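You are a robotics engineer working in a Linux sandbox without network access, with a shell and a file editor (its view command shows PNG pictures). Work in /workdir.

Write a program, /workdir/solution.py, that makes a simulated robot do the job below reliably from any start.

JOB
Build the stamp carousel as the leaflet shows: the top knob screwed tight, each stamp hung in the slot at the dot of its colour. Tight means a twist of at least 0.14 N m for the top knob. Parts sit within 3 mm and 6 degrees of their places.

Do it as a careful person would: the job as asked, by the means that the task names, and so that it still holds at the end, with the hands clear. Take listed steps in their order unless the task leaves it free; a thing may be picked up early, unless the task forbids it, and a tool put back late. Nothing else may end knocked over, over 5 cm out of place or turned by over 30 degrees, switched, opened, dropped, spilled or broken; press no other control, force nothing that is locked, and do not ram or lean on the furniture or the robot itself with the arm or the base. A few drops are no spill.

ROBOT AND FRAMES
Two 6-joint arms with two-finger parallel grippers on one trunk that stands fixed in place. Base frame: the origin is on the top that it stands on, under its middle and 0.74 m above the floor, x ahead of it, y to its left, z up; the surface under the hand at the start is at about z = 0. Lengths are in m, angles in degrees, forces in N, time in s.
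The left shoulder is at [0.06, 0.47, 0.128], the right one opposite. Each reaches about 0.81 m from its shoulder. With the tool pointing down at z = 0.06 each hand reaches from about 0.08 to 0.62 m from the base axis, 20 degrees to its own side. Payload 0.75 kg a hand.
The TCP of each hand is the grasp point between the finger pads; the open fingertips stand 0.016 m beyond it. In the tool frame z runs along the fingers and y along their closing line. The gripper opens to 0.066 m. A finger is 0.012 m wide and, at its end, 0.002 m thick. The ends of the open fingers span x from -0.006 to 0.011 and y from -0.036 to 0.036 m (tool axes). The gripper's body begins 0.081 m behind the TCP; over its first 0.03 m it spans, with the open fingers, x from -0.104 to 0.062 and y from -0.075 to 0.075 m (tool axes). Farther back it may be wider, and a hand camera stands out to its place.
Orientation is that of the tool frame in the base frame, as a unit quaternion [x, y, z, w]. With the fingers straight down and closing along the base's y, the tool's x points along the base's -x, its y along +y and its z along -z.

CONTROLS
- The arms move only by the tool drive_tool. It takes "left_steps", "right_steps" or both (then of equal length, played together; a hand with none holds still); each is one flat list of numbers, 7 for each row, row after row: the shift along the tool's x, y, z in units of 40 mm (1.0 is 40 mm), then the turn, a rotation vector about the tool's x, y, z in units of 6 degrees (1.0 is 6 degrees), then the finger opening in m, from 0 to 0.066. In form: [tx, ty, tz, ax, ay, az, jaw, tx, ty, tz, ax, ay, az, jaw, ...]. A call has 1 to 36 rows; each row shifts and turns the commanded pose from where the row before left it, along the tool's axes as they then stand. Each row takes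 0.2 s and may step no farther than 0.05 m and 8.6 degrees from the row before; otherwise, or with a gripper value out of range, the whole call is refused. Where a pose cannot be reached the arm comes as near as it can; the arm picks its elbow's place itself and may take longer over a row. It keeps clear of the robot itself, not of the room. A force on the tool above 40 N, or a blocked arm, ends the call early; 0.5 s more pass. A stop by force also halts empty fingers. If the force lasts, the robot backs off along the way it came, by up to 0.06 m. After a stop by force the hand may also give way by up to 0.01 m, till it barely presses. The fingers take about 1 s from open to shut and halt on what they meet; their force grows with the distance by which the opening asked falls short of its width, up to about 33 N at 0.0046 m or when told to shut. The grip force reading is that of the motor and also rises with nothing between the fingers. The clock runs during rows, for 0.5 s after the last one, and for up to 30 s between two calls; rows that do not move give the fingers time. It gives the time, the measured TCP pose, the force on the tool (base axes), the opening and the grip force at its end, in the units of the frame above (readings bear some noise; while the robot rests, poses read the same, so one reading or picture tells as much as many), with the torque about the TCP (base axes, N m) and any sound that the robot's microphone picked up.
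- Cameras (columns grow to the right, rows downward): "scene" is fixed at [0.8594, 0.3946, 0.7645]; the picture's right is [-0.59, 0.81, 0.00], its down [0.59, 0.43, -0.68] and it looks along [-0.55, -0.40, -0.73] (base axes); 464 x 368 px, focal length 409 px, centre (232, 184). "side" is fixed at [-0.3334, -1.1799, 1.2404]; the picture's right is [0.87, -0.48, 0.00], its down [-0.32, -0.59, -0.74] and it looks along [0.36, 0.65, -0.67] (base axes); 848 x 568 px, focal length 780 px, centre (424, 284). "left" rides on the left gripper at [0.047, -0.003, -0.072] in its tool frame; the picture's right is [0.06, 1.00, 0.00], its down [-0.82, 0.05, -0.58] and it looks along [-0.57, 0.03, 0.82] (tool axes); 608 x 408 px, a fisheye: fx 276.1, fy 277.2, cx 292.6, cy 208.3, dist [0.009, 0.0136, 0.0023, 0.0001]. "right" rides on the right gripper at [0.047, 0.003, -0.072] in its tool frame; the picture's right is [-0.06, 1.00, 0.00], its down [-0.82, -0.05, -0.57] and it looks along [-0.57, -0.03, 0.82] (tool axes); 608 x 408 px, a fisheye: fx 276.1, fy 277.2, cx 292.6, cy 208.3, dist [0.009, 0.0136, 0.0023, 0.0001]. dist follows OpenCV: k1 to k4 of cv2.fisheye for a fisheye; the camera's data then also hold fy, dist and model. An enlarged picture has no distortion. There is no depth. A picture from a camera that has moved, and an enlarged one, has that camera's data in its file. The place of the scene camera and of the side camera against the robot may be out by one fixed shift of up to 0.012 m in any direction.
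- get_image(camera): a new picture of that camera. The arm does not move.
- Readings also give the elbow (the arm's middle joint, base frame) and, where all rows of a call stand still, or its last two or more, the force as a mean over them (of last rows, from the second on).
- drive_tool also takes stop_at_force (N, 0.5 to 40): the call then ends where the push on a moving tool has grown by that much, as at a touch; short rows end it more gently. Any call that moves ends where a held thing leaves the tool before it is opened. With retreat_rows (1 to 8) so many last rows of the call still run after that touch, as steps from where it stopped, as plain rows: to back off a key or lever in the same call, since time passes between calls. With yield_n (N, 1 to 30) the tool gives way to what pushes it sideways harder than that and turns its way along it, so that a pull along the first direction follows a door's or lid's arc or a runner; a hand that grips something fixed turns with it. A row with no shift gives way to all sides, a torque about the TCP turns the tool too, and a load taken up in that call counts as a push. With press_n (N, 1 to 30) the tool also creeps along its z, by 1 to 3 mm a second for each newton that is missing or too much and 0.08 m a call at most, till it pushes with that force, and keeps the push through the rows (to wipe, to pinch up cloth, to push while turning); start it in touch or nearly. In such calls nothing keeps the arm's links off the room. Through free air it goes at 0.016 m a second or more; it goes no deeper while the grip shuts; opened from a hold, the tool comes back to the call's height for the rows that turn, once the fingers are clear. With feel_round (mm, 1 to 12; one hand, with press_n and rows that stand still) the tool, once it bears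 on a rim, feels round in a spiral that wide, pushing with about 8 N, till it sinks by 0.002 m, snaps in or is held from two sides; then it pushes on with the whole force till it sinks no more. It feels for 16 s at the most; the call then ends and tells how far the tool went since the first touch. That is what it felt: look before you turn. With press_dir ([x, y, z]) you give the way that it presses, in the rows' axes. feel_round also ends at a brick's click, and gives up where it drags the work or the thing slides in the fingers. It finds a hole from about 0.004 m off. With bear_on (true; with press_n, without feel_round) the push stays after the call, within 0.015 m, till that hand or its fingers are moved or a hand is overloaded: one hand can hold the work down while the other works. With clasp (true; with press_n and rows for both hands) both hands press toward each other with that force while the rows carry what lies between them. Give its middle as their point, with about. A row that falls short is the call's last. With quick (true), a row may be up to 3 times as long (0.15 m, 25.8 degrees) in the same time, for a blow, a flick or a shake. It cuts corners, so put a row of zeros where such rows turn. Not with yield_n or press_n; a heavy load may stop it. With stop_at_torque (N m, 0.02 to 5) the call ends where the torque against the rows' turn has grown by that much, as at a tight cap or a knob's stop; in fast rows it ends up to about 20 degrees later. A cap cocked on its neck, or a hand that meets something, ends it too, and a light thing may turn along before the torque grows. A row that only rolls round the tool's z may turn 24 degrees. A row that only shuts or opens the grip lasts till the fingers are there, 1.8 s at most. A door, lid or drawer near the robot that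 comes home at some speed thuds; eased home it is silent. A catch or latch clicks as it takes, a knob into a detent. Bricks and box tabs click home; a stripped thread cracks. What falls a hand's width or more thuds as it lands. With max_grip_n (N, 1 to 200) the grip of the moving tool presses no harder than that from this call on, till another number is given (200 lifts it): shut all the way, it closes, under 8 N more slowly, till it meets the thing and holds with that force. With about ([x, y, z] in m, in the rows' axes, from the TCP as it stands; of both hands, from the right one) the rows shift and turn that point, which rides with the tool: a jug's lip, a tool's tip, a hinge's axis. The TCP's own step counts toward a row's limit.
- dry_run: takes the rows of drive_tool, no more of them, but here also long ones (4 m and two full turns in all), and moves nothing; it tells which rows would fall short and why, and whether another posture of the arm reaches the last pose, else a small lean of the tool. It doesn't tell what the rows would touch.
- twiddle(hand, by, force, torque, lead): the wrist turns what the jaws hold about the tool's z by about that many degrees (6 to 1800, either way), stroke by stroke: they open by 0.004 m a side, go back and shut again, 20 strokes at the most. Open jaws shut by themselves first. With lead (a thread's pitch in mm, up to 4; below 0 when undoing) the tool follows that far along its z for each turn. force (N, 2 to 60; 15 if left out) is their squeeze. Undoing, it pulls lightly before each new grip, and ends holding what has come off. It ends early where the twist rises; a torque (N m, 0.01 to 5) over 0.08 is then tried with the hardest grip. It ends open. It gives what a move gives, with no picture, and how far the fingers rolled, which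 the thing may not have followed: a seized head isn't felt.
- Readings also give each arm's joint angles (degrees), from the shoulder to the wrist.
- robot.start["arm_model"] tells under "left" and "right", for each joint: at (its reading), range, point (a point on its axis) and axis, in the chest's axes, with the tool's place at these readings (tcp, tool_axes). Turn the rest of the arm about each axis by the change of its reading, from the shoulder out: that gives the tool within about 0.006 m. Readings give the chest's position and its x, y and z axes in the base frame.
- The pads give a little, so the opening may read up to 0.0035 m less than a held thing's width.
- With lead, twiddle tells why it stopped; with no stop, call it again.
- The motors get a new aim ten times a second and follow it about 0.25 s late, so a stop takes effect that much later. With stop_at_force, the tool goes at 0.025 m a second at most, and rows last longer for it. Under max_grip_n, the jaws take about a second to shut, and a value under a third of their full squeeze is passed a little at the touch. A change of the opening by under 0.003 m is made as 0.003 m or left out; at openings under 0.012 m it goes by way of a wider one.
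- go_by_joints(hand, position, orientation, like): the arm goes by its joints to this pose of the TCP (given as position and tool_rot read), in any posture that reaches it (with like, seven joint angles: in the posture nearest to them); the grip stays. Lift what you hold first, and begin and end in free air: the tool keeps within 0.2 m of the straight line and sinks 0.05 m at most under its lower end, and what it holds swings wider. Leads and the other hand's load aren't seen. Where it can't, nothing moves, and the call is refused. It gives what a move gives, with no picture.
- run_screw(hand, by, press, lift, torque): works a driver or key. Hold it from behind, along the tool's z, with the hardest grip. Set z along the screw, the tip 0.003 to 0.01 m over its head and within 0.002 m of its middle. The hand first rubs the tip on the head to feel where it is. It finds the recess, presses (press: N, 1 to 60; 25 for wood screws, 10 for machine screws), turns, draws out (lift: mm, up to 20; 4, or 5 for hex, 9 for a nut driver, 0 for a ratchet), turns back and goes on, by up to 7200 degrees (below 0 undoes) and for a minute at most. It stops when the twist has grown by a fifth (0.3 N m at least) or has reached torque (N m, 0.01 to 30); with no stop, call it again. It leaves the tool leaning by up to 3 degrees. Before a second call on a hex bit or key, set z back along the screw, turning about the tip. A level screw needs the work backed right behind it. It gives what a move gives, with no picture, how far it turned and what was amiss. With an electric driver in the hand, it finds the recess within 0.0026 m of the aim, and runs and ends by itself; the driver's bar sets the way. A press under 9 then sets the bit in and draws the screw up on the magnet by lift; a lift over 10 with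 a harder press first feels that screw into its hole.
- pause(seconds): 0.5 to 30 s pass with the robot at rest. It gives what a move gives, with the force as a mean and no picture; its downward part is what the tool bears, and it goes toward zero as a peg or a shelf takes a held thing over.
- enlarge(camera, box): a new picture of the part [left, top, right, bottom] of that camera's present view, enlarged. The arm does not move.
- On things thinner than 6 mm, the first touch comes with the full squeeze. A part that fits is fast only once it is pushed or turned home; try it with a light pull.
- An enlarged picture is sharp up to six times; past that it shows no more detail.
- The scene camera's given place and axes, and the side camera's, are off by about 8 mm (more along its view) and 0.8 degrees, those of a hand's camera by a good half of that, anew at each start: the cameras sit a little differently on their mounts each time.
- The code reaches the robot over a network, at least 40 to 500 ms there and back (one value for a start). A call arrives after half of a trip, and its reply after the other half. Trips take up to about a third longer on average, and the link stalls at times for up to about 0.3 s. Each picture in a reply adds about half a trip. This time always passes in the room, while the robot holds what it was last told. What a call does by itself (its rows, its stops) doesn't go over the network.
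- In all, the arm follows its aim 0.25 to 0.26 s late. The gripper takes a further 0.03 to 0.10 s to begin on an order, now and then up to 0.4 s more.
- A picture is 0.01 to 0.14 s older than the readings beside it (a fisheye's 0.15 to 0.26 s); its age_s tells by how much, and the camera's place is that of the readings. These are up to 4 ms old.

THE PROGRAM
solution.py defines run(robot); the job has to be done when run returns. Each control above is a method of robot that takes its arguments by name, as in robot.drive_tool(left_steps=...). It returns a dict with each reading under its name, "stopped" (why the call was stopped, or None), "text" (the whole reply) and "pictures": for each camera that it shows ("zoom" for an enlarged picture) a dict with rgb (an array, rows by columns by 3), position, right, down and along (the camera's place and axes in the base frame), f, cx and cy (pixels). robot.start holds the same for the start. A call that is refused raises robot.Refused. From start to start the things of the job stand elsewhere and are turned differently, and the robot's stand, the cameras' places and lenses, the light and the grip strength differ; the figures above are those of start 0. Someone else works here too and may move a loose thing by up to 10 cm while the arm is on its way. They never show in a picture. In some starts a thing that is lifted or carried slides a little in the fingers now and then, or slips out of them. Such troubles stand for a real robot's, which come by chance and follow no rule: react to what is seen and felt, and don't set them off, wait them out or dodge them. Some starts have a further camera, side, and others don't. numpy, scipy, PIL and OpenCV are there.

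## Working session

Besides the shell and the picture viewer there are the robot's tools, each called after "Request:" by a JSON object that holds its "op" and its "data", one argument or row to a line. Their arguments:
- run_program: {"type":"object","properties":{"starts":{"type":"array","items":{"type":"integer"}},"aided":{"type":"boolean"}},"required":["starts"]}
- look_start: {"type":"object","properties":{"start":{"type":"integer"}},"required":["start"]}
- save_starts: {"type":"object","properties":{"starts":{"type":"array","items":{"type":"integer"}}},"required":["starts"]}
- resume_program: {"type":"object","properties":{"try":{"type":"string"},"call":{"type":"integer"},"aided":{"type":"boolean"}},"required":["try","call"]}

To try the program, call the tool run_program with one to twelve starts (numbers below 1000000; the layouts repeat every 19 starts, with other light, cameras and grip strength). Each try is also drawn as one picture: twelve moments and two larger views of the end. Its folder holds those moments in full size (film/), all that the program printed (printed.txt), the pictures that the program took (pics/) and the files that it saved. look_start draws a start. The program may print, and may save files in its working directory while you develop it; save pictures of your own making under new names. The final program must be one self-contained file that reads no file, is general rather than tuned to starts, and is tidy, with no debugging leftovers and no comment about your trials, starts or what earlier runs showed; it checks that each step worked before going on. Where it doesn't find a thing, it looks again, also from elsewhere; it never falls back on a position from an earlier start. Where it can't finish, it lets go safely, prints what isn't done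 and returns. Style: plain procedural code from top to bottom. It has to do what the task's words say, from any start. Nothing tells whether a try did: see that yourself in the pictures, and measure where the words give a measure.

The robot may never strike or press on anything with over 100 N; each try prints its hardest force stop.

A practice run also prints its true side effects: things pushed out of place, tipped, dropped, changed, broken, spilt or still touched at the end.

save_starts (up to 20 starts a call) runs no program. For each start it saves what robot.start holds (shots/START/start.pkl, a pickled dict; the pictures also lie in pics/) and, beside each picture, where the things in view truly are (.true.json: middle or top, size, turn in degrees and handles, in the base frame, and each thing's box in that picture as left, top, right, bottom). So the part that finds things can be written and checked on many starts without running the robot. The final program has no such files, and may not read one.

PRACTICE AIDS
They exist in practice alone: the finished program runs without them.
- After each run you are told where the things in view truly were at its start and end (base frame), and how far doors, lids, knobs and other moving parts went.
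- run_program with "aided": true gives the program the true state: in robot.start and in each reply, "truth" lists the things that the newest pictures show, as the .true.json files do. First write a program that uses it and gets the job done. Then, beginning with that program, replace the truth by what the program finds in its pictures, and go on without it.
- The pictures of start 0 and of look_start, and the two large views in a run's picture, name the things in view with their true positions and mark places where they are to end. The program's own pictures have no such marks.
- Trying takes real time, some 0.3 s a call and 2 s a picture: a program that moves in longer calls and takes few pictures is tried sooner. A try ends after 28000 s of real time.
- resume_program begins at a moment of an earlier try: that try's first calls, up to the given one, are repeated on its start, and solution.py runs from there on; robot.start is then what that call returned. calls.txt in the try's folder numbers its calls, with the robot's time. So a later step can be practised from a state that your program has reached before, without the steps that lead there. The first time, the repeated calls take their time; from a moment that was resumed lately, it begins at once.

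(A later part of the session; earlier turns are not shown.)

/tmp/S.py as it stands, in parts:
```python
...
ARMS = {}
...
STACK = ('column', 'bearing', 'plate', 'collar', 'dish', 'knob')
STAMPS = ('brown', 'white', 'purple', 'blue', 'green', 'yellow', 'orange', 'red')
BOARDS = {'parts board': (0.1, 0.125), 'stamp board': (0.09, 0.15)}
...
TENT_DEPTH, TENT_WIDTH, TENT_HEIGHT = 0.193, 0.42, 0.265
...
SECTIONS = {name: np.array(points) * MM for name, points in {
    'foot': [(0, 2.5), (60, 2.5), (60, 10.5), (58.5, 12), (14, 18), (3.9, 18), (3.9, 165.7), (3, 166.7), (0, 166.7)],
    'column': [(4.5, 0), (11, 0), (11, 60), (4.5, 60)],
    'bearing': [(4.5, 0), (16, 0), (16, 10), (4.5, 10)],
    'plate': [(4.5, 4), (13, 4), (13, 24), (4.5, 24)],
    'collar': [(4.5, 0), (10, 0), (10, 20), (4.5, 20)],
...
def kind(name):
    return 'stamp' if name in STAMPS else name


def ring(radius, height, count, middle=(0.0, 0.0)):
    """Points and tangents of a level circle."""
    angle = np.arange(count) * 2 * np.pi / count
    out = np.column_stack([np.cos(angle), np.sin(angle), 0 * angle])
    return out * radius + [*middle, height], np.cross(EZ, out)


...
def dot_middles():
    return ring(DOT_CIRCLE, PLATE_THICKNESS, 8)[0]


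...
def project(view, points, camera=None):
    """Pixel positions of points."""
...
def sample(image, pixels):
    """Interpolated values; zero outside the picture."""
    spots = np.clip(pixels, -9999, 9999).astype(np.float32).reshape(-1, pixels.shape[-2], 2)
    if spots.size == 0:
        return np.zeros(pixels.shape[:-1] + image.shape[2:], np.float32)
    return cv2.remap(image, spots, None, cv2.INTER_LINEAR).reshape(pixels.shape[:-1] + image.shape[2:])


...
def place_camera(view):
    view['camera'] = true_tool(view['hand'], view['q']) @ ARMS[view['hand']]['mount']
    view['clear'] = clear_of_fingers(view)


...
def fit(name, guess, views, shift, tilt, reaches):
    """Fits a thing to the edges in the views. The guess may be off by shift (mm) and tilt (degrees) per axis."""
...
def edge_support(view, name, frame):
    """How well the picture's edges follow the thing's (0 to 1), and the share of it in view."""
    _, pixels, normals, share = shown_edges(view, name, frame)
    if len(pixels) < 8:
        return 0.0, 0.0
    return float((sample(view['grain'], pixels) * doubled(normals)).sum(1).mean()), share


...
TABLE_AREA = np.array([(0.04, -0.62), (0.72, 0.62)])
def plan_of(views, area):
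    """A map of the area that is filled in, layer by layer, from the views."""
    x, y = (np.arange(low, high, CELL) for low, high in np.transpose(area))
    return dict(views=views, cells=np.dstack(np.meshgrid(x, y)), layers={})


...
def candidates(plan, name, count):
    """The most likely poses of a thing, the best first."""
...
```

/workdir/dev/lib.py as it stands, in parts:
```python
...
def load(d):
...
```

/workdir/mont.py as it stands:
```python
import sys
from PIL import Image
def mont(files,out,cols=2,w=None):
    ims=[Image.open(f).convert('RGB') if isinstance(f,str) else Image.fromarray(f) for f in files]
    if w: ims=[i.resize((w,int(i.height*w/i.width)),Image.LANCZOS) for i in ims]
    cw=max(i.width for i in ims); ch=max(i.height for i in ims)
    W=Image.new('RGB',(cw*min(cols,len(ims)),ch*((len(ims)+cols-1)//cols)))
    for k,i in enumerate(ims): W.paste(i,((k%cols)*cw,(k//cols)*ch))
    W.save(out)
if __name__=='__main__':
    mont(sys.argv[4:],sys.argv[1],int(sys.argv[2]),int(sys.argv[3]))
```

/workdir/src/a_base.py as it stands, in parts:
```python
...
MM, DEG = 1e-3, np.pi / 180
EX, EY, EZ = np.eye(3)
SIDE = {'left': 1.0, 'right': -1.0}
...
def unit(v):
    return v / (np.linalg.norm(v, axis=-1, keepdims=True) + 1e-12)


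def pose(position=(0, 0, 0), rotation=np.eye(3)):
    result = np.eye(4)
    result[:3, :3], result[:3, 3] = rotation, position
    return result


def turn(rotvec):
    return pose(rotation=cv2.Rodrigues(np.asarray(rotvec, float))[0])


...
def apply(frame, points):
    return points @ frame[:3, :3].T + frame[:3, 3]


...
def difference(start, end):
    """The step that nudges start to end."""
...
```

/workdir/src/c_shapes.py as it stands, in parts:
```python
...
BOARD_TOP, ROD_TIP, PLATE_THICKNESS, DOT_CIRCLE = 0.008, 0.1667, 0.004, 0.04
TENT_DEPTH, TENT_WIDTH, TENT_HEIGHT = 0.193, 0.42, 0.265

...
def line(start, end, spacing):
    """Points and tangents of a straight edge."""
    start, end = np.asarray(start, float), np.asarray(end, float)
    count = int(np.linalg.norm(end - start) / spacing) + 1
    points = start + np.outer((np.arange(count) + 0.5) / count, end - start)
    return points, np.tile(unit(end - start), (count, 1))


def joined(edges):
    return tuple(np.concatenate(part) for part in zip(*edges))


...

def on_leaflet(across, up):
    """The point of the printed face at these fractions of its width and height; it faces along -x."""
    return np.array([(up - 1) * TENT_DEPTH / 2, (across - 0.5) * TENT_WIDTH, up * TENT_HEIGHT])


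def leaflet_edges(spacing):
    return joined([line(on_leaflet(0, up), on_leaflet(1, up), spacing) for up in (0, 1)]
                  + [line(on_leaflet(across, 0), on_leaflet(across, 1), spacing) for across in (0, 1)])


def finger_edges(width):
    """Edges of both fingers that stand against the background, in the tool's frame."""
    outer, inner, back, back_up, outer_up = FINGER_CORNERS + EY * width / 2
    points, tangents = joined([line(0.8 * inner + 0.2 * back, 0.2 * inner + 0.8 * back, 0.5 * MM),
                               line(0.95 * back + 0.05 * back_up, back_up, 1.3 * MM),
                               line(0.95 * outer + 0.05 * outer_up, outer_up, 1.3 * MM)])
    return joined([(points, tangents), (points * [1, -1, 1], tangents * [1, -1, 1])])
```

```bash
cd /workdir && cat >> dev/lib.py <<'EOF'
def loadcal(d):
    V,F,T=load(d); C=pickle.load(open(d+'/cal.pkl','rb'))
    for h in SIDE: ARMS[h]['errors'],ARMS[h]['mount']=C[h]
    for v in V: place_camera(v)
    return V,T
def kindof(t): return {'round stamp':'stamp','carousel parts board':'parts board','stamp board':'stamp board'}.get(t['name'],t['name'].split()[-1])
def trueframe(t):
    k=kindof(t); R=Rotation.from_euler('xz',[t['tilt'],t['yaw']],degrees=True).as_matrix()
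    if k in BOARDS or k=='leaflet': return pose((*t['centre'][:2],0))@turn(EZ*(t['yaw']+90)*DEG)
    return pose(t['centre'],R)@pose(-EZ*t['size'][2]/2)
def middle(name,f): return apply(f,EZ*SECTIONS[kind(name)][:,1].max()/2)
EOF
cat > t23.py <<'EOF'
from dev.lib import *
rows=[]; ims=[]
for d in sorted(glob.glob('runs/009*')):
    V,T=loadcal(d); t=time.time(); plan=plan_of(V,TABLE_AREA); out=[]
    for n in ('foot',)+STACK+('red',):
        C=candidates(plan,n,14 if n=='red' else 5); tt=[t for t in T if kindof(t)==kind(n)]
        hit=[min(np.linalg.norm(middle(n,f)[:2]-t['centre'][:2]) for t in tt)<.012 for s,f in C]
        out.append(n[:4]+' '+' '.join(f"{'*' if h else ''}{s*100:.0f}" for h,(s,f) in list(zip(hit,C))[:12 if n=='red' else 3]))
    C=candidates(plan,'leaflet',2); tt=[t for t in T if t['name']=='leaflet']
    out.append(f"leaf {C[0][0]:.2f} {C[1][0]:.2f} {difference(C[0][1],trueframe(tt[0]))[[0,1,5]]/[MM,MM,DEG]}")
    print(d[-2:],' | '.join(out),round(time.time()-t))
    if len(ims)<2:
        f=fit('leaflet',C[0][1],V,(10,10,.5),(.2,.2,3),(8,5,3,2)); u,w=np.meshgrid(np.linspace(1.05,-.05,600),np.linspace(1.05,-.05,400))
        P=np.stack([(w-1)*TENT_DEPTH/2,(u-.5)*TENT_WIDTH,w*TENT_HEIGHT],-1); tot=0;ws=1e-3
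        for v in V:
            X=apply(f,P); px=project(v,X); sight=v['camera'][:3,3]-X; wt=(sample(v['clear'],px)*(np.maximum(unit(sight)@f[:3,:3]@unit(np.array([-.265,0,.096])),0)/np.linalg.norm(sight,axis=2))**6)[...,None]; tot=tot+wt*sample(v['rgb'],px); ws=ws+wt
        ims.append(np.clip(tot/ws*1.3,0,255).astype(np.uint8))
mont(ims,'pics/a.png',2)
EOF
python3 t23.py
```

```text
Traceback (most recent call last):
  File "/workdir/t23.py", line 10, in <module>
    out.append(f"leaf {C[0][0]:.2f} {C[1][0]:.2f} {difference(C[0][1],trueframe(tt[0]))[[0,1,5]]/[MM,MM,DEG]}")
                                                                                ~~^^^
IndexError: list index out of range
```

View /workdir/pics/a.png

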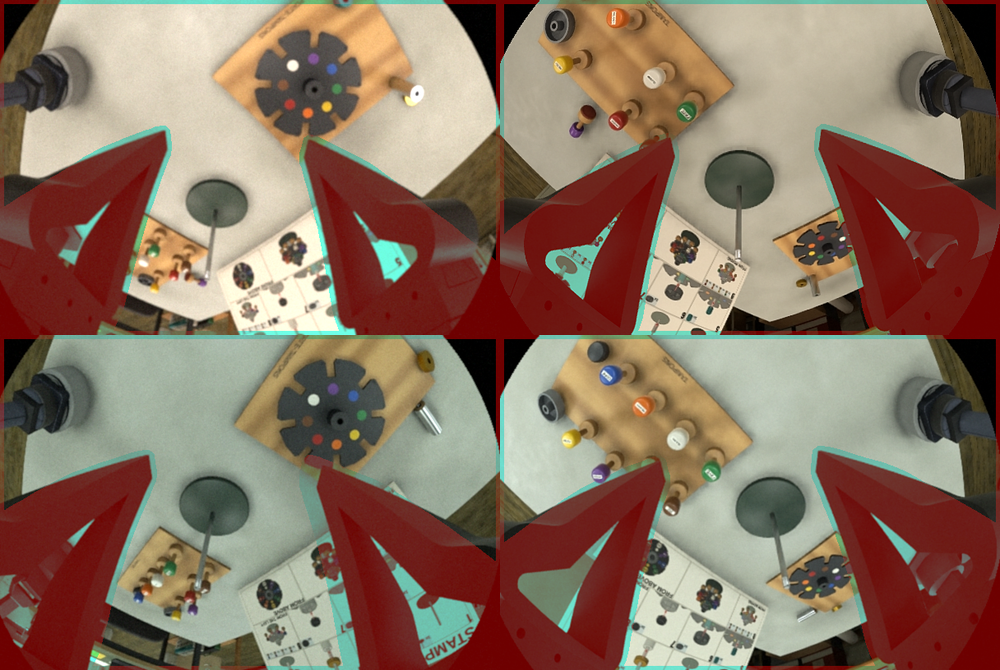

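```bash
cd /workdir && sed -i "s/{difference(C\[0\]\[1\],trueframe(tt\[0\]))\[\[0,1,5\]\]\/\[MM,MM,DEG\]}/{C[0][1][:2,3]\/MM} {[t['centre'] for t in tt]}/" t23.py && python3 t23.py
```

```text
19 foot *80 36 34 | colu 67 64 63 | bear *72 59 58 | plat *67 14 12 | coll 67 *67 64 | dish *78 48 43 | knob *87 79 77 | red *67 *60 *59 *55 *54 *54 52 52 *49 47 *40 37 | leaf 0.39 0.37 [ 352. -258.] [] 8
21 foot *77 35 32 | colu 64 62 60 | bear *66 59 54 | plat *59 13 13 | coll *64 61 60 | dish *64 39 35 | knob *88 77 73 | red 61 *56 *56 *55 53 *52 *52 51 *48 *47 *36 33 | leaf 0.41 0.40 [ 356. -210.] [] 8
22 foot *77 34 32 | colu 63 60 60 | bear *70 58 54 | plat *60 13 13 | coll *66 57 57 | dish *76 36 33 | knob *87 84 73 | red 62 *61 *59 57 *57 *54 *54 *51 48 *45 40 38 | leaf 0.39 0.38 [ 360. -208.] [] 8
25 foot *74 36 31 | colu 63 62 61 | bear *70 57 44 | plat *59 13 11 | coll *70 56 56 | dish *70 37 35 | knob *74 72 56 | red *61 *55 *54 *53 *51 *51 *51 50 49 40 36 35 | leaf 0.40 0.39 [558. -68.] [] 8
26 foot *82 36 33 | colu *66 63 60 | bear *74 58 53 | plat *58 12 12 | coll *63 61 57 | dish *73 41 32 | knob *87 78 74 | red *62 *60 *60 57 *57 *56 *56 50 *50 49 48 *39 | leaf 0.47 0.46 [ 256. -384.] [[0.486, -0.154, 0.133]] 8
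29 foot *77 31 30 | colu 64 62 61 | bear *71 66 56 | plat *65 14 12 | coll *65 60 57 | dish *75 45 37 | knob 85 75 *75 | red *57 56 *55 *52 *51 *49 *48 48 47 *42 40 35 | leaf 0.39 0.38 [558.  86.] [] 8
30 foot *75 33 32 | colu 65 63 62 | bear *69 58 53 | plat *64 13 13 | coll *67 59 58 | dish *78 41 40 | knob *88 84 74 | red 60 *58 *57 57 *55 *52 *52 *51 48 *44 *40 37 | leaf 0.41 0.41 [ 364. -204.] [] 8
31 foot *79 35 34 | colu *66 63 62 | bear *75 57 53 | plat *64 15 13 | coll *63 58 57 | dish *64 42 38 | knob *86 77 77 | red *57 *57 *55 *55 *54 54 54 *53 50 47 *47 *38 | leaf 0.47 0.46 [508. -38.] [[0.505, -0.04, 0.133]] 8
33 foot *79 33 30 | colu *65 61 60 | bear *72 60 57 | plat *59 13 13 | coll *65 53 53 | dish *73 46 38 | knob *85 81 78 | red *61 61 *57 *55 *53 *52 *52 *47 46 46 45 *39 | leaf 0.37 0.37 [606. -72.] [] 8
35 foot *80 32 31 | colu *66 64 62 | bear *60 54 52 | plat *59 13 13 | coll *64 59 58 | dish *81 37 32 | knob *82 75 73 | red *63 *56 54 *54 *53 *52 50 *50 50 *48 45 *40 | leaf 0.37 0.37 [560.  10.] [] 8
```

View /workdir/pics/a.png

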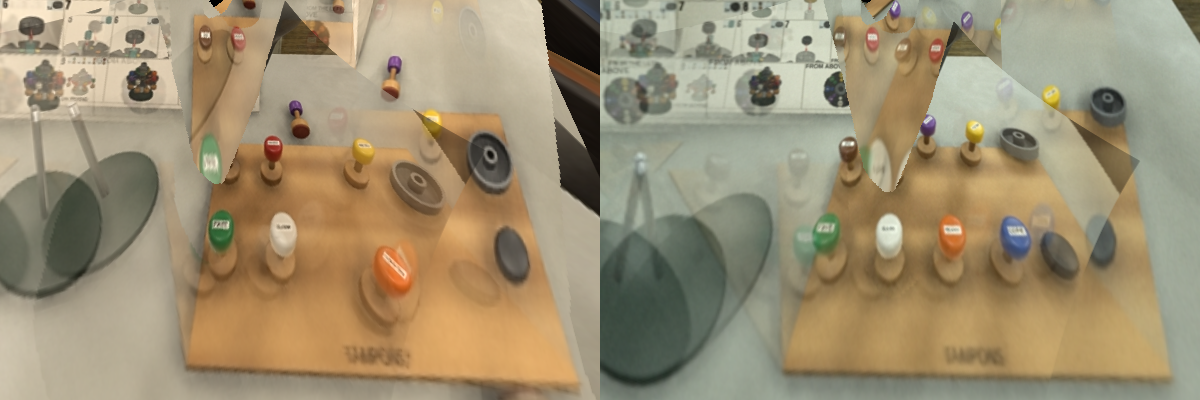

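```bash
cd /workdir && cat > t24.py <<'EOF'
from dev.lib import *
ims=[]
for d in ['runs/009_start31','runs/009_start22']:
    V,T=loadcal(d); t=[t for t in T if t['name']=='leaflet'][0]; print(t)
    f=trueframe(t); u,w=np.meshgrid(np.linspace(1.1,-.1,600),np.linspace(1.1,-.1,420))
    P=np.stack([(w-1)*TENT_DEPTH/2,(u-.5)*TENT_WIDTH,w*TENT_HEIGHT],-1)
    for sel in (V[:7],V[7:]):
        tot=0;ws=1e-9
        for v in sel:
            X=apply(f,P); px=project(v,X); sight=v['camera'][:3,3]-X; wt=(sample(v['clear'],px)*(np.maximum(unit(sight)@f[:3,:3]@unit(np.array([-.265,0,.096])),0)/np.linalg.norm(sight,axis=2))**8)[...,None]; tot=tot+wt*sample(v['rgb'],px); ws=ws+wt
        im=np.clip(tot/ws*1.3,0,255).astype(np.uint8); cv2.rectangle(im,(50,35),(549,384),(255,0,255),1); ims.append(im)
mont(ims,'pics/a.png',2)
EOF
python3 t24.py
```

```text
{'name': 'leaflet', 'centre': [0.505, -0.04, 0.133], 'size': [0.42, 0.193, 0.265], 'yaw': -90.0, 'tilt': 0, 'foot_top_z': [0.0, 0.265]}Traceback (most recent call last):
  File "/workdir/t24.py", line 4, in <module>
    V,T=loadcal(d); t=[t for t in T if t['name']=='leaflet'][0]; print(t)
                      ~~~~~~~~~~~~~~~~~~~~~~~~~~~~~~~~~~~~~~^^^
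IndexError: list index out of range
```

View /workdir/pics/a.png

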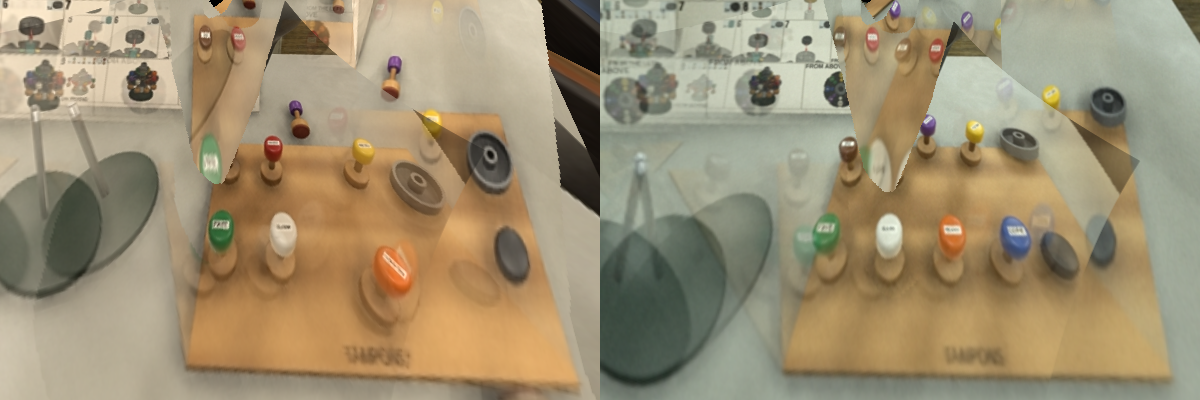

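```bash
cd /workdir && sed -i 's/009_start22/009_start26/' t24.py && python3 t24.py
```

```text
{'name': 'leaflet', 'centre': [0.505, -0.04, 0.133], 'size': [0.42, 0.193, 0.265], 'yaw': -90.0, 'tilt': 0, 'foot_top_z': [0.0, 0.265]}
{'name': 'leaflet', 'centre': [0.486, -0.154, 0.133], 'size': [0.42, 0.193, 0.265], 'yaw': -95.0, 'tilt': 0, 'foot_top_z': [0.0, 0.265]}
```

View /workdir/pics/a.png

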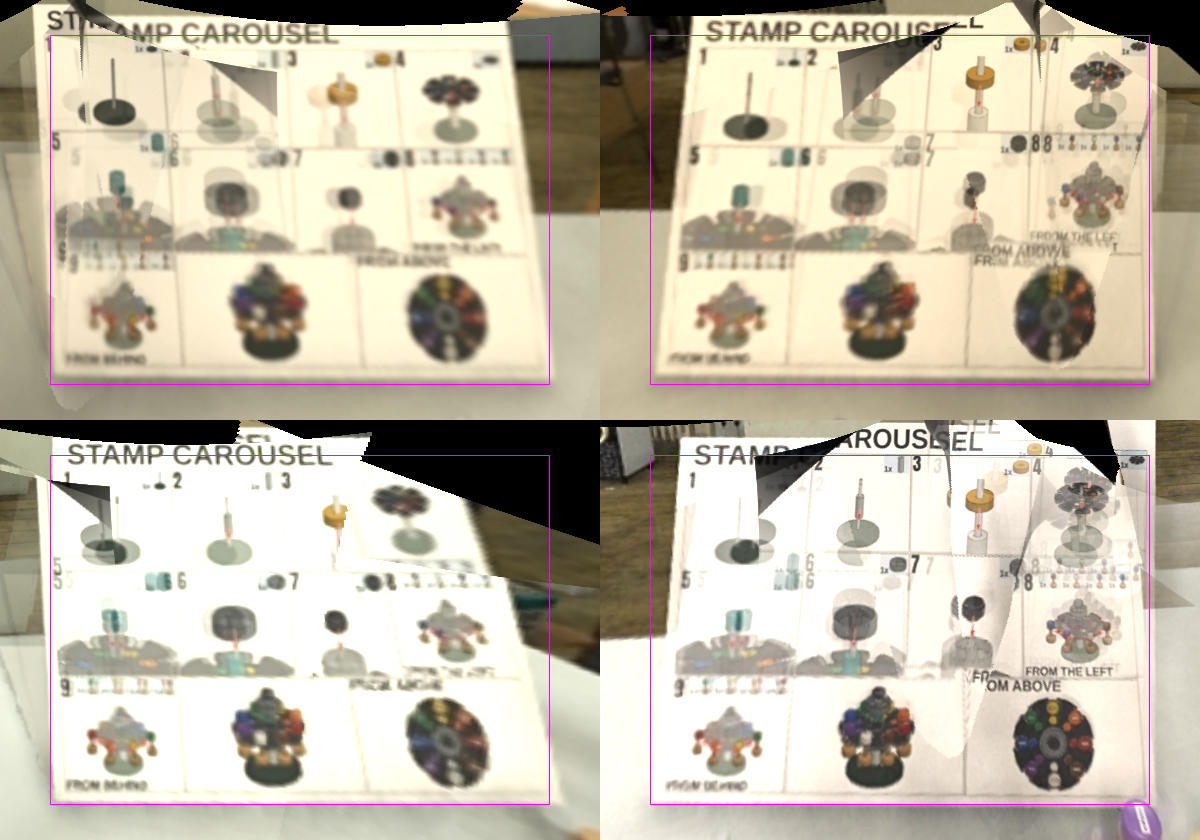

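```bash
cd /workdir && sed -i 's/(w-1)\*TENT_DEPTH\/2/w*.135-TENT_DEPTH\/2+.002/; s/\[-.265,0,.096\]/[-.265,0,.135]/' t24.py && python3 t24.py >/dev/null
```

```text
(no output)
```

View /workdir/pics/a.png

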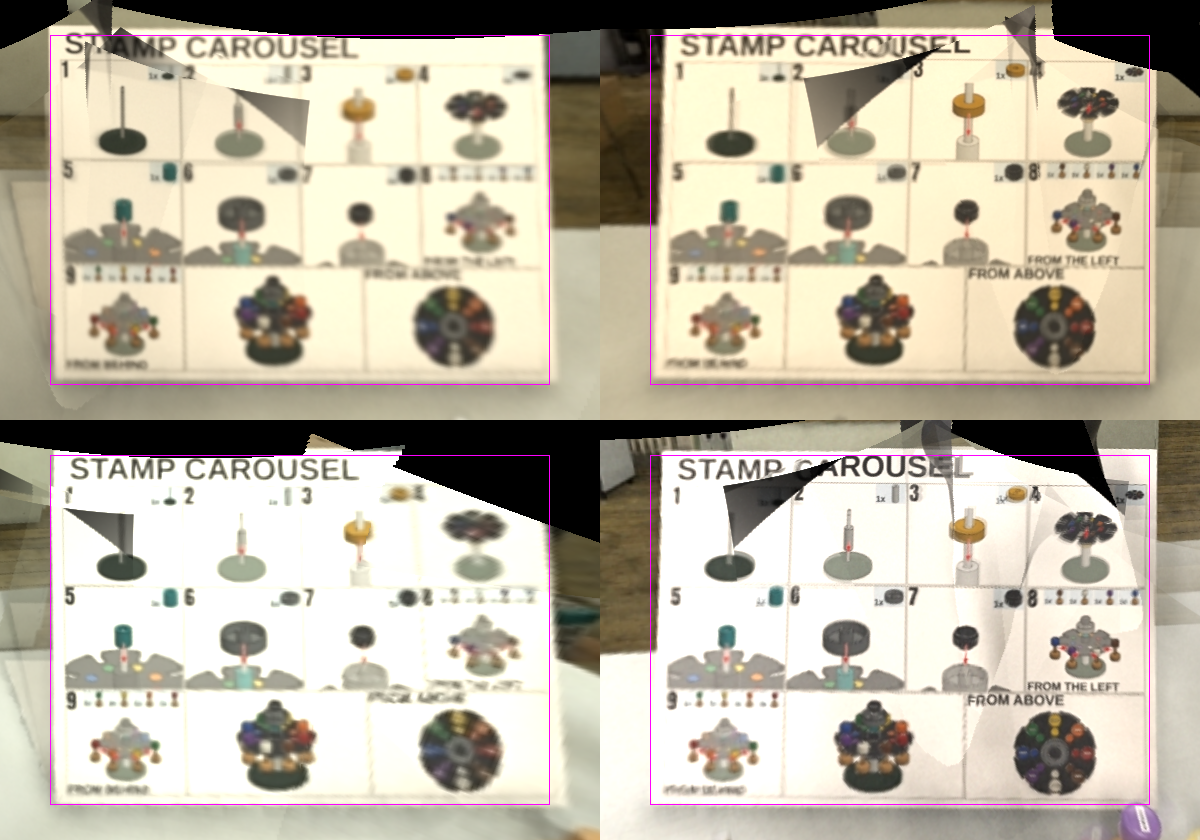

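```bash
cd /workdir && python3 - <<'EOF'
s=open('src/c_shapes.py').read()
s=s.replace("TENT_DEPTH, TENT_WIDTH, TENT_HEIGHT = 0.193, 0.42, 0.265","LEAFLET_DEPTH, LEAFLET_LEAN, LEAFLET_WIDTH, LEAFLET_HEIGHT = 0.193, 0.142, 0.42, 0.265")
a=s.index('def on_leaflet'); b=s.index('def finger_edges')
s=s[:a]+'''def on_leaflet(across, up):
    """The point of the printed face at these fractions of its width and height; it faces along -x."""
    return np.array([up * LEAFLET_LEAN - LEAFLET_DEPTH / 2, (0.5 - across) * LEAFLET_WIDTH, up * LEAFLET_HEIGHT])


def leaflet_edges(spacing):
    """The sheet's border and the rules between its panels."""
    rules = [((0, up), (1, up)) for up in (0, 0.335, 0.633, 1)] + [((across, 0), (across, 1)) for across in (0, 0.26, 1)]
    rules += [((across, 0.335), (across, 0.92)) for across in (0.5, 0.74)]
    return joined([line(on_leaflet(*start), on_leaflet(*end), spacing) for start, end in rules])


'''+s[b:]
open('src/c_shapes.py','w').write(s)
EOF
cat > t25.py <<'EOF'
from dev.lib import *
import json
for d in sorted(glob.glob('runs/009*')):
    V,T=loadcal(d); plan=plan_of(V,TABLE_AREA); s=int(d[-2:])%19
    tt=[t for f in glob.glob(f'shots/{s}/pics/*.true.json') for t in (lambda x:x if isinstance(x,list) else x['things'])(json.load(open(f))) if t['name']=='leaflet']
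    out=[]
    for sc,g in candidates(plan,'leaflet',6):
        f=fit('leaflet',g,V,(15,15,.5),(.2,.2,3),(10,6,4,3,2)); ss=np.array([edge_support(v,'leaflet',f) for v in V]); out.append((ss.prod(1).sum()/ss[:,1].sum(),sc,*f[:2,3]/MM,np.arctan2(f[1,0],f[0,0])/DEG))
    print(d[-2:],[(t['centre'][:2],t['yaw']+90) for t in tt[:1]],*[np.array(o) for o in sorted(out,reverse=True)[:3]])
EOF
python3 t25.py
```

```text
19 [] [  0.64   0.35 606.63 -34.35  -0.61] [  0.64   0.34 606.54 -32.04  -0.46] [  0.42   0.32 607.23  -4.06  -0.5 ]
21 [] [  0.62   0.34 607.69  30.52  -0.29] [  0.61   0.34 607.78  28.46  -0.35] [  0.39   0.32 608.15  58.43  -0.32]
22 [] [  0.63   0.35 610.99  -0.84   0.68] [  0.38   0.35 611.88 -15.5    0.8 ] [  0.38   0.32 611.1   35.1    0.78]
25 [] [  0.7    0.42 558.57 -70.06  -0.29] [  0.49   0.42 558.91 -79.79  -0.18] [  0.39   0.39 558.97 -33.84  -0.18]
26 [([0.486, -0.154], -5.0)] [   0.68    0.45  483.69 -159.12   -5.64] [   0.68    0.44  483.7  -159.55   -5.5 ] [   0.38    0.44  486.49 -130.94   -5.52]
29 [] [  0.64   0.39 557.9   86.76  -0.48] [  0.64   0.38 557.99  87.56  -0.53] [  0.39   0.36 558.37 116.21  -0.33]
30 [] [  0.65   0.37 610.55  15.     0.4 ] [  0.45   0.36 611.06   3.83   0.54] [  0.43   0.36 610.99  25.17   0.4 ]
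31 [([0.505, -0.04], 0.0)] [  0.69   0.45 508.26 -44.91  -0.39] [  0.49   0.44 508.46 -52.94  -0.28] [  0.41   0.42 508.59  -9.18  -0.34]
33 [] [  0.66   0.36 605.17 -75.97  -0.83] [  0.39   0.35 605.82 -65.04  -0.8 ] [  0.38   0.33 605.96 -42.38  -0.56]
35 [([0.555, 0.01], 0.0)] [  0.67   0.4  560.29  12.13   0.27] [  0.66   0.4  560.17  12.96   0.36] [  0.4    0.38 560.42  41.63   0.38]
```

```bash
cd /workdir && cat > t26.py <<'EOF'
from dev.lib import *
import matplotlib; matplotlib.use('Agg'); import matplotlib.pyplot as plt
PATCH={'stamp':(10,53),'column':(7.7,56),'bearing':(11,7),'collar':(7.3,14),'dish':(17,4),'knob':(11,14),'plate':(25,4),'foot':(40,14)}
rows=[]
for d in sorted(glob.glob('runs/009*')):
    V,T=loadcal(d); white={}
    for h in SIDE:
        g=np.stack(np.meshgrid(np.arange(.1,.22,.01),np.arange(-.1,.1,.01),[0]),-1).reshape(-1,3)
        white[h]=np.median(np.concatenate([sample(v['rgb'],project(v,g))[sample(v['clear'],project(v,g))>.5] for v in V if v['hand']==h]),0)
    print(d[-2:],white)
    for t in T:
        k=kindof(t); n='red' if k=='stamp' else k
        if k not in PATCH: continue
        f=fit(n,trueframe(t),V,(8,8,2),(1,1,5),(8,6,4,3,2)); sets=[(k,ring(PATCH[k][0]*MM,PATCH[k][1]*MM,16)[0])]
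        if k=='plate': sets+=[('dot',ring(.004,.004,8,m[:2])[0]) for m in dot_middles()]+[('wood',ring(.088,0,16)[0])]
        for kk,P in sets:
          for v in V:
            X=apply(f,P); px=project(v,X); s=v['camera'][:3,3]-X[0]
            if sample(v['clear'],px).min()>.5 and unit(s)[2]>.75: rows.append((kk,d[-2:],t['tilt'],np.median(sample(v['rgb'],px),0)/white[v['hand']]))
pickle.dump(rows,open('/tmp/col.pkl','wb'))
fig,ax=plt.subplots(1,2,figsize=(14,7))
for k,m in zip(['stamp','dot','wood','column','bearing','collar','dish','knob','plate','foot'],'os^*DvP<>X'):
    C=np.array([r[3] for r in rows if r[0]==k]); u=C/C.sum(1,keepdims=True)
    ax[0].scatter(u[:,0]-u[:,1],u[:,2],c=np.clip(C*.6,0,1),marker=m,s=14,label=k); ax[1].scatter(u[:,2],C.max(1),c=np.clip(C*.6,0,1),marker=m,s=14)
    if k not in('stamp','dot'): print(k,np.percentile(C,[5,50,95],axis=0).tolist().__repr__()[:0],*np.percentile(C,[5,50,95],axis=0))
ax[0].legend(); plt.tight_layout(); plt.savefig('pics/a.png',dpi=85)
EOF
python3 t26.py
```

```text
Traceback (most recent call last):
  File "/workdir/t26.py", line 2, in <module>
    import matplotlib; matplotlib.use('Agg'); import matplotlib.pyplot as plt
    ^^^^^^^^^^^^^^^^^
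ModuleNotFoundError: No module named 'matplotlib'
```

```bash
cd /workdir && python3 - <<'EOF'
s=open('t26.py').read()
s=s.replace("import matplotlib; matplotlib.use('Agg'); import matplotlib.pyplot as plt\n","")
s=s[:s.index('fig,ax')]+'''
im=np.full((640,1200,3),255,np.uint8)
for k,m in zip(['stamp','dot','wood','column','bearing','collar','dish','knob','plate','foot'],'o.wcbtdkpf'):
    C=np.array([r[3] for r in rows if r[0]==k]); u=C/C.sum(1,keepdims=True)
    for c,x in zip(C,u):
        col=tuple(int(v) for v in np.clip(c*150,0,215))
        cv2.putText(im,m,(int(230+(x[0]-x[1])*560),int(620-x[2]*950)),0,.35,col); cv2.putText(im,m,(int(640+x[2]*850),int(620-c.max()*330)),0,.35,col)
    if k not in('stamp','dot'): print(k,*np.percentile(C,[5,50,95],axis=0))
mont([im],'pics/a.png',1)
from scipy.cluster.vq import kmeans2
for k in('stamp','dot'):
    C=np.array([r[3] for r in rows if r[0]==k]); seeds=np.array([(.6,.35,.2),(1.2,1.2,1.2),(.65,.3,.9),(.2,.35,1),(.2,.7,.35),(1.2,1,.15),(1.3,.55,.15),(1,.2,.2)]); c,l=kmeans2(C,seeds,minit='matrix')
    for i in range(8): print(k,STAMPS[i],*np.percentile(C[l==i],[3,50,97],axis=0))
'''
open('t26.py','w').write(s)
EOF
python3 t26.py
```

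```text
19 {'left': array([163.16, 154.77, 137.91], dtype=float32), 'right': array([146.32, 139.  , 120.67], dtype=float32)}
21 {'left': array([121.25, 132.31, 118.83], dtype=float32), 'right': array([123.28, 130.6 , 118.5 ], dtype=float32)}
22 {'left': array([113.49, 114.72, 104.09], dtype=float32), 'right': array([127.78, 136.86, 129.2 ], dtype=float32)}
25 {'left': array([135.88, 134.01, 119.33], dtype=float32), 'right': array([140.  , 146.98, 136.5 ], dtype=float32)}
26 {'left': array([175.96, 178.78, 163.12], dtype=float32), 'right': array([186.08, 182.57, 173.55], dtype=float32)}
29 {'left': array([133.13, 137.  , 128.9 ], dtype=float32), 'right': array([149.28, 147.98, 133.69], dtype=float32)}
30 {'left': array([139.  , 135.01, 111.24], dtype=float32), 'right': array([140.76, 139.02, 117.2 ], dtype=float32)}
31 {'left': array([144.06, 140.3 , 121.44], dtype=float32), 'right': array([153.59, 145.61, 123.18], dtype=float32)}
33 {'left': array([133.  , 131.19, 112.47], dtype=float32), 'right': array([148.25, 142.  , 119.19], dtype=float32)}
35 {'left': array([161.  , 164.  , 156.71], dtype=float32), 'right': array([146.  , 144.67, 131.32], dtype=float32)}
wood [0.96 0.75 0.54] [1.01 0.81 0.58] [1.14 0.89 0.68]
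column [0.59 0.57 0.55] [0.83 0.81 0.82] [1.61 1.61 1.74]
bearing [0.66 0.5  0.13] [0.82 0.62 0.2 ] [1.33 1.04 0.39]
collar [0.25 0.48 0.5 ] [0.44 0.8  0.87] [0.57 0.9  0.98]
dish [0.3  0.3  0.32] [0.4  0.41 0.44] [0.49 0.5  0.54]
knob [0.25 0.26 0.28] [0.39 0.39 0.41] [0.47 0.48 0.51]
plate [0.34 0.34 0.37] [0.42 0.43 0.46] [0.55 0.55 0.58]
foot [0.37 0.42 0.39] [0.42 0.47 0.45] [0.5  0.55 0.53]
stamp brown [0.49 0.26 0.2 ] [0.6  0.41 0.3 ] [0.71 0.51 0.38]
stamp white [1.09 1.04 1.02] [1.28 1.24 1.25] [1.49 1.43 1.45]
stamp purple [0.46 0.33 0.6 ] [0.6  0.41 0.74] [0.68 0.47 0.85]
stamp blue [0.34 0.44 0.78] [0.4  0.53 0.91] [0.49 0.59 1.04]
stamp green [0.33 0.55 0.36] [0.4  0.67 0.44] [0.51 0.79 0.54]
stamp yellow [1.1  0.9  0.26] [1.21 1.01 0.34] [1.33 1.12 0.43]
stamp orange [0.93 0.57 0.23] [1.18 0.65 0.32] [1.36 0.82 0.57]
stamp red [0.77 0.28 0.21] [0.88 0.34 0.28] [1.02 0.48 0.35]
dot brown [0.59 0.42 0.33] [0.73 0.54 0.46] [0.83 0.65 0.61]
dot white [1.27 1.24 1.28] [1.39 1.37 1.41] [1.59 1.57 1.62]
dot purple [0.62 0.44 0.81] [0.73 0.53 0.96] [0.89 0.72 1.11]
dot blue [0.35 0.52 0.96] [0.43 0.6  1.09] [0.61 0.75 1.25]
dot green [0.34 0.68 0.45] [0.44 0.8  0.56] [0.59 0.92 0.71]
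dot yellow [1.18 0.98 0.29] [1.35 1.14 0.42] [1.52 1.28 0.58]
dot orange [1.13 0.6  0.29] [1.28 0.7  0.39] [1.4  0.79 0.59]
dot red [0.85 0.31 0.29] [1.   0.42 0.41] [1.11 0.55 0.55]
```

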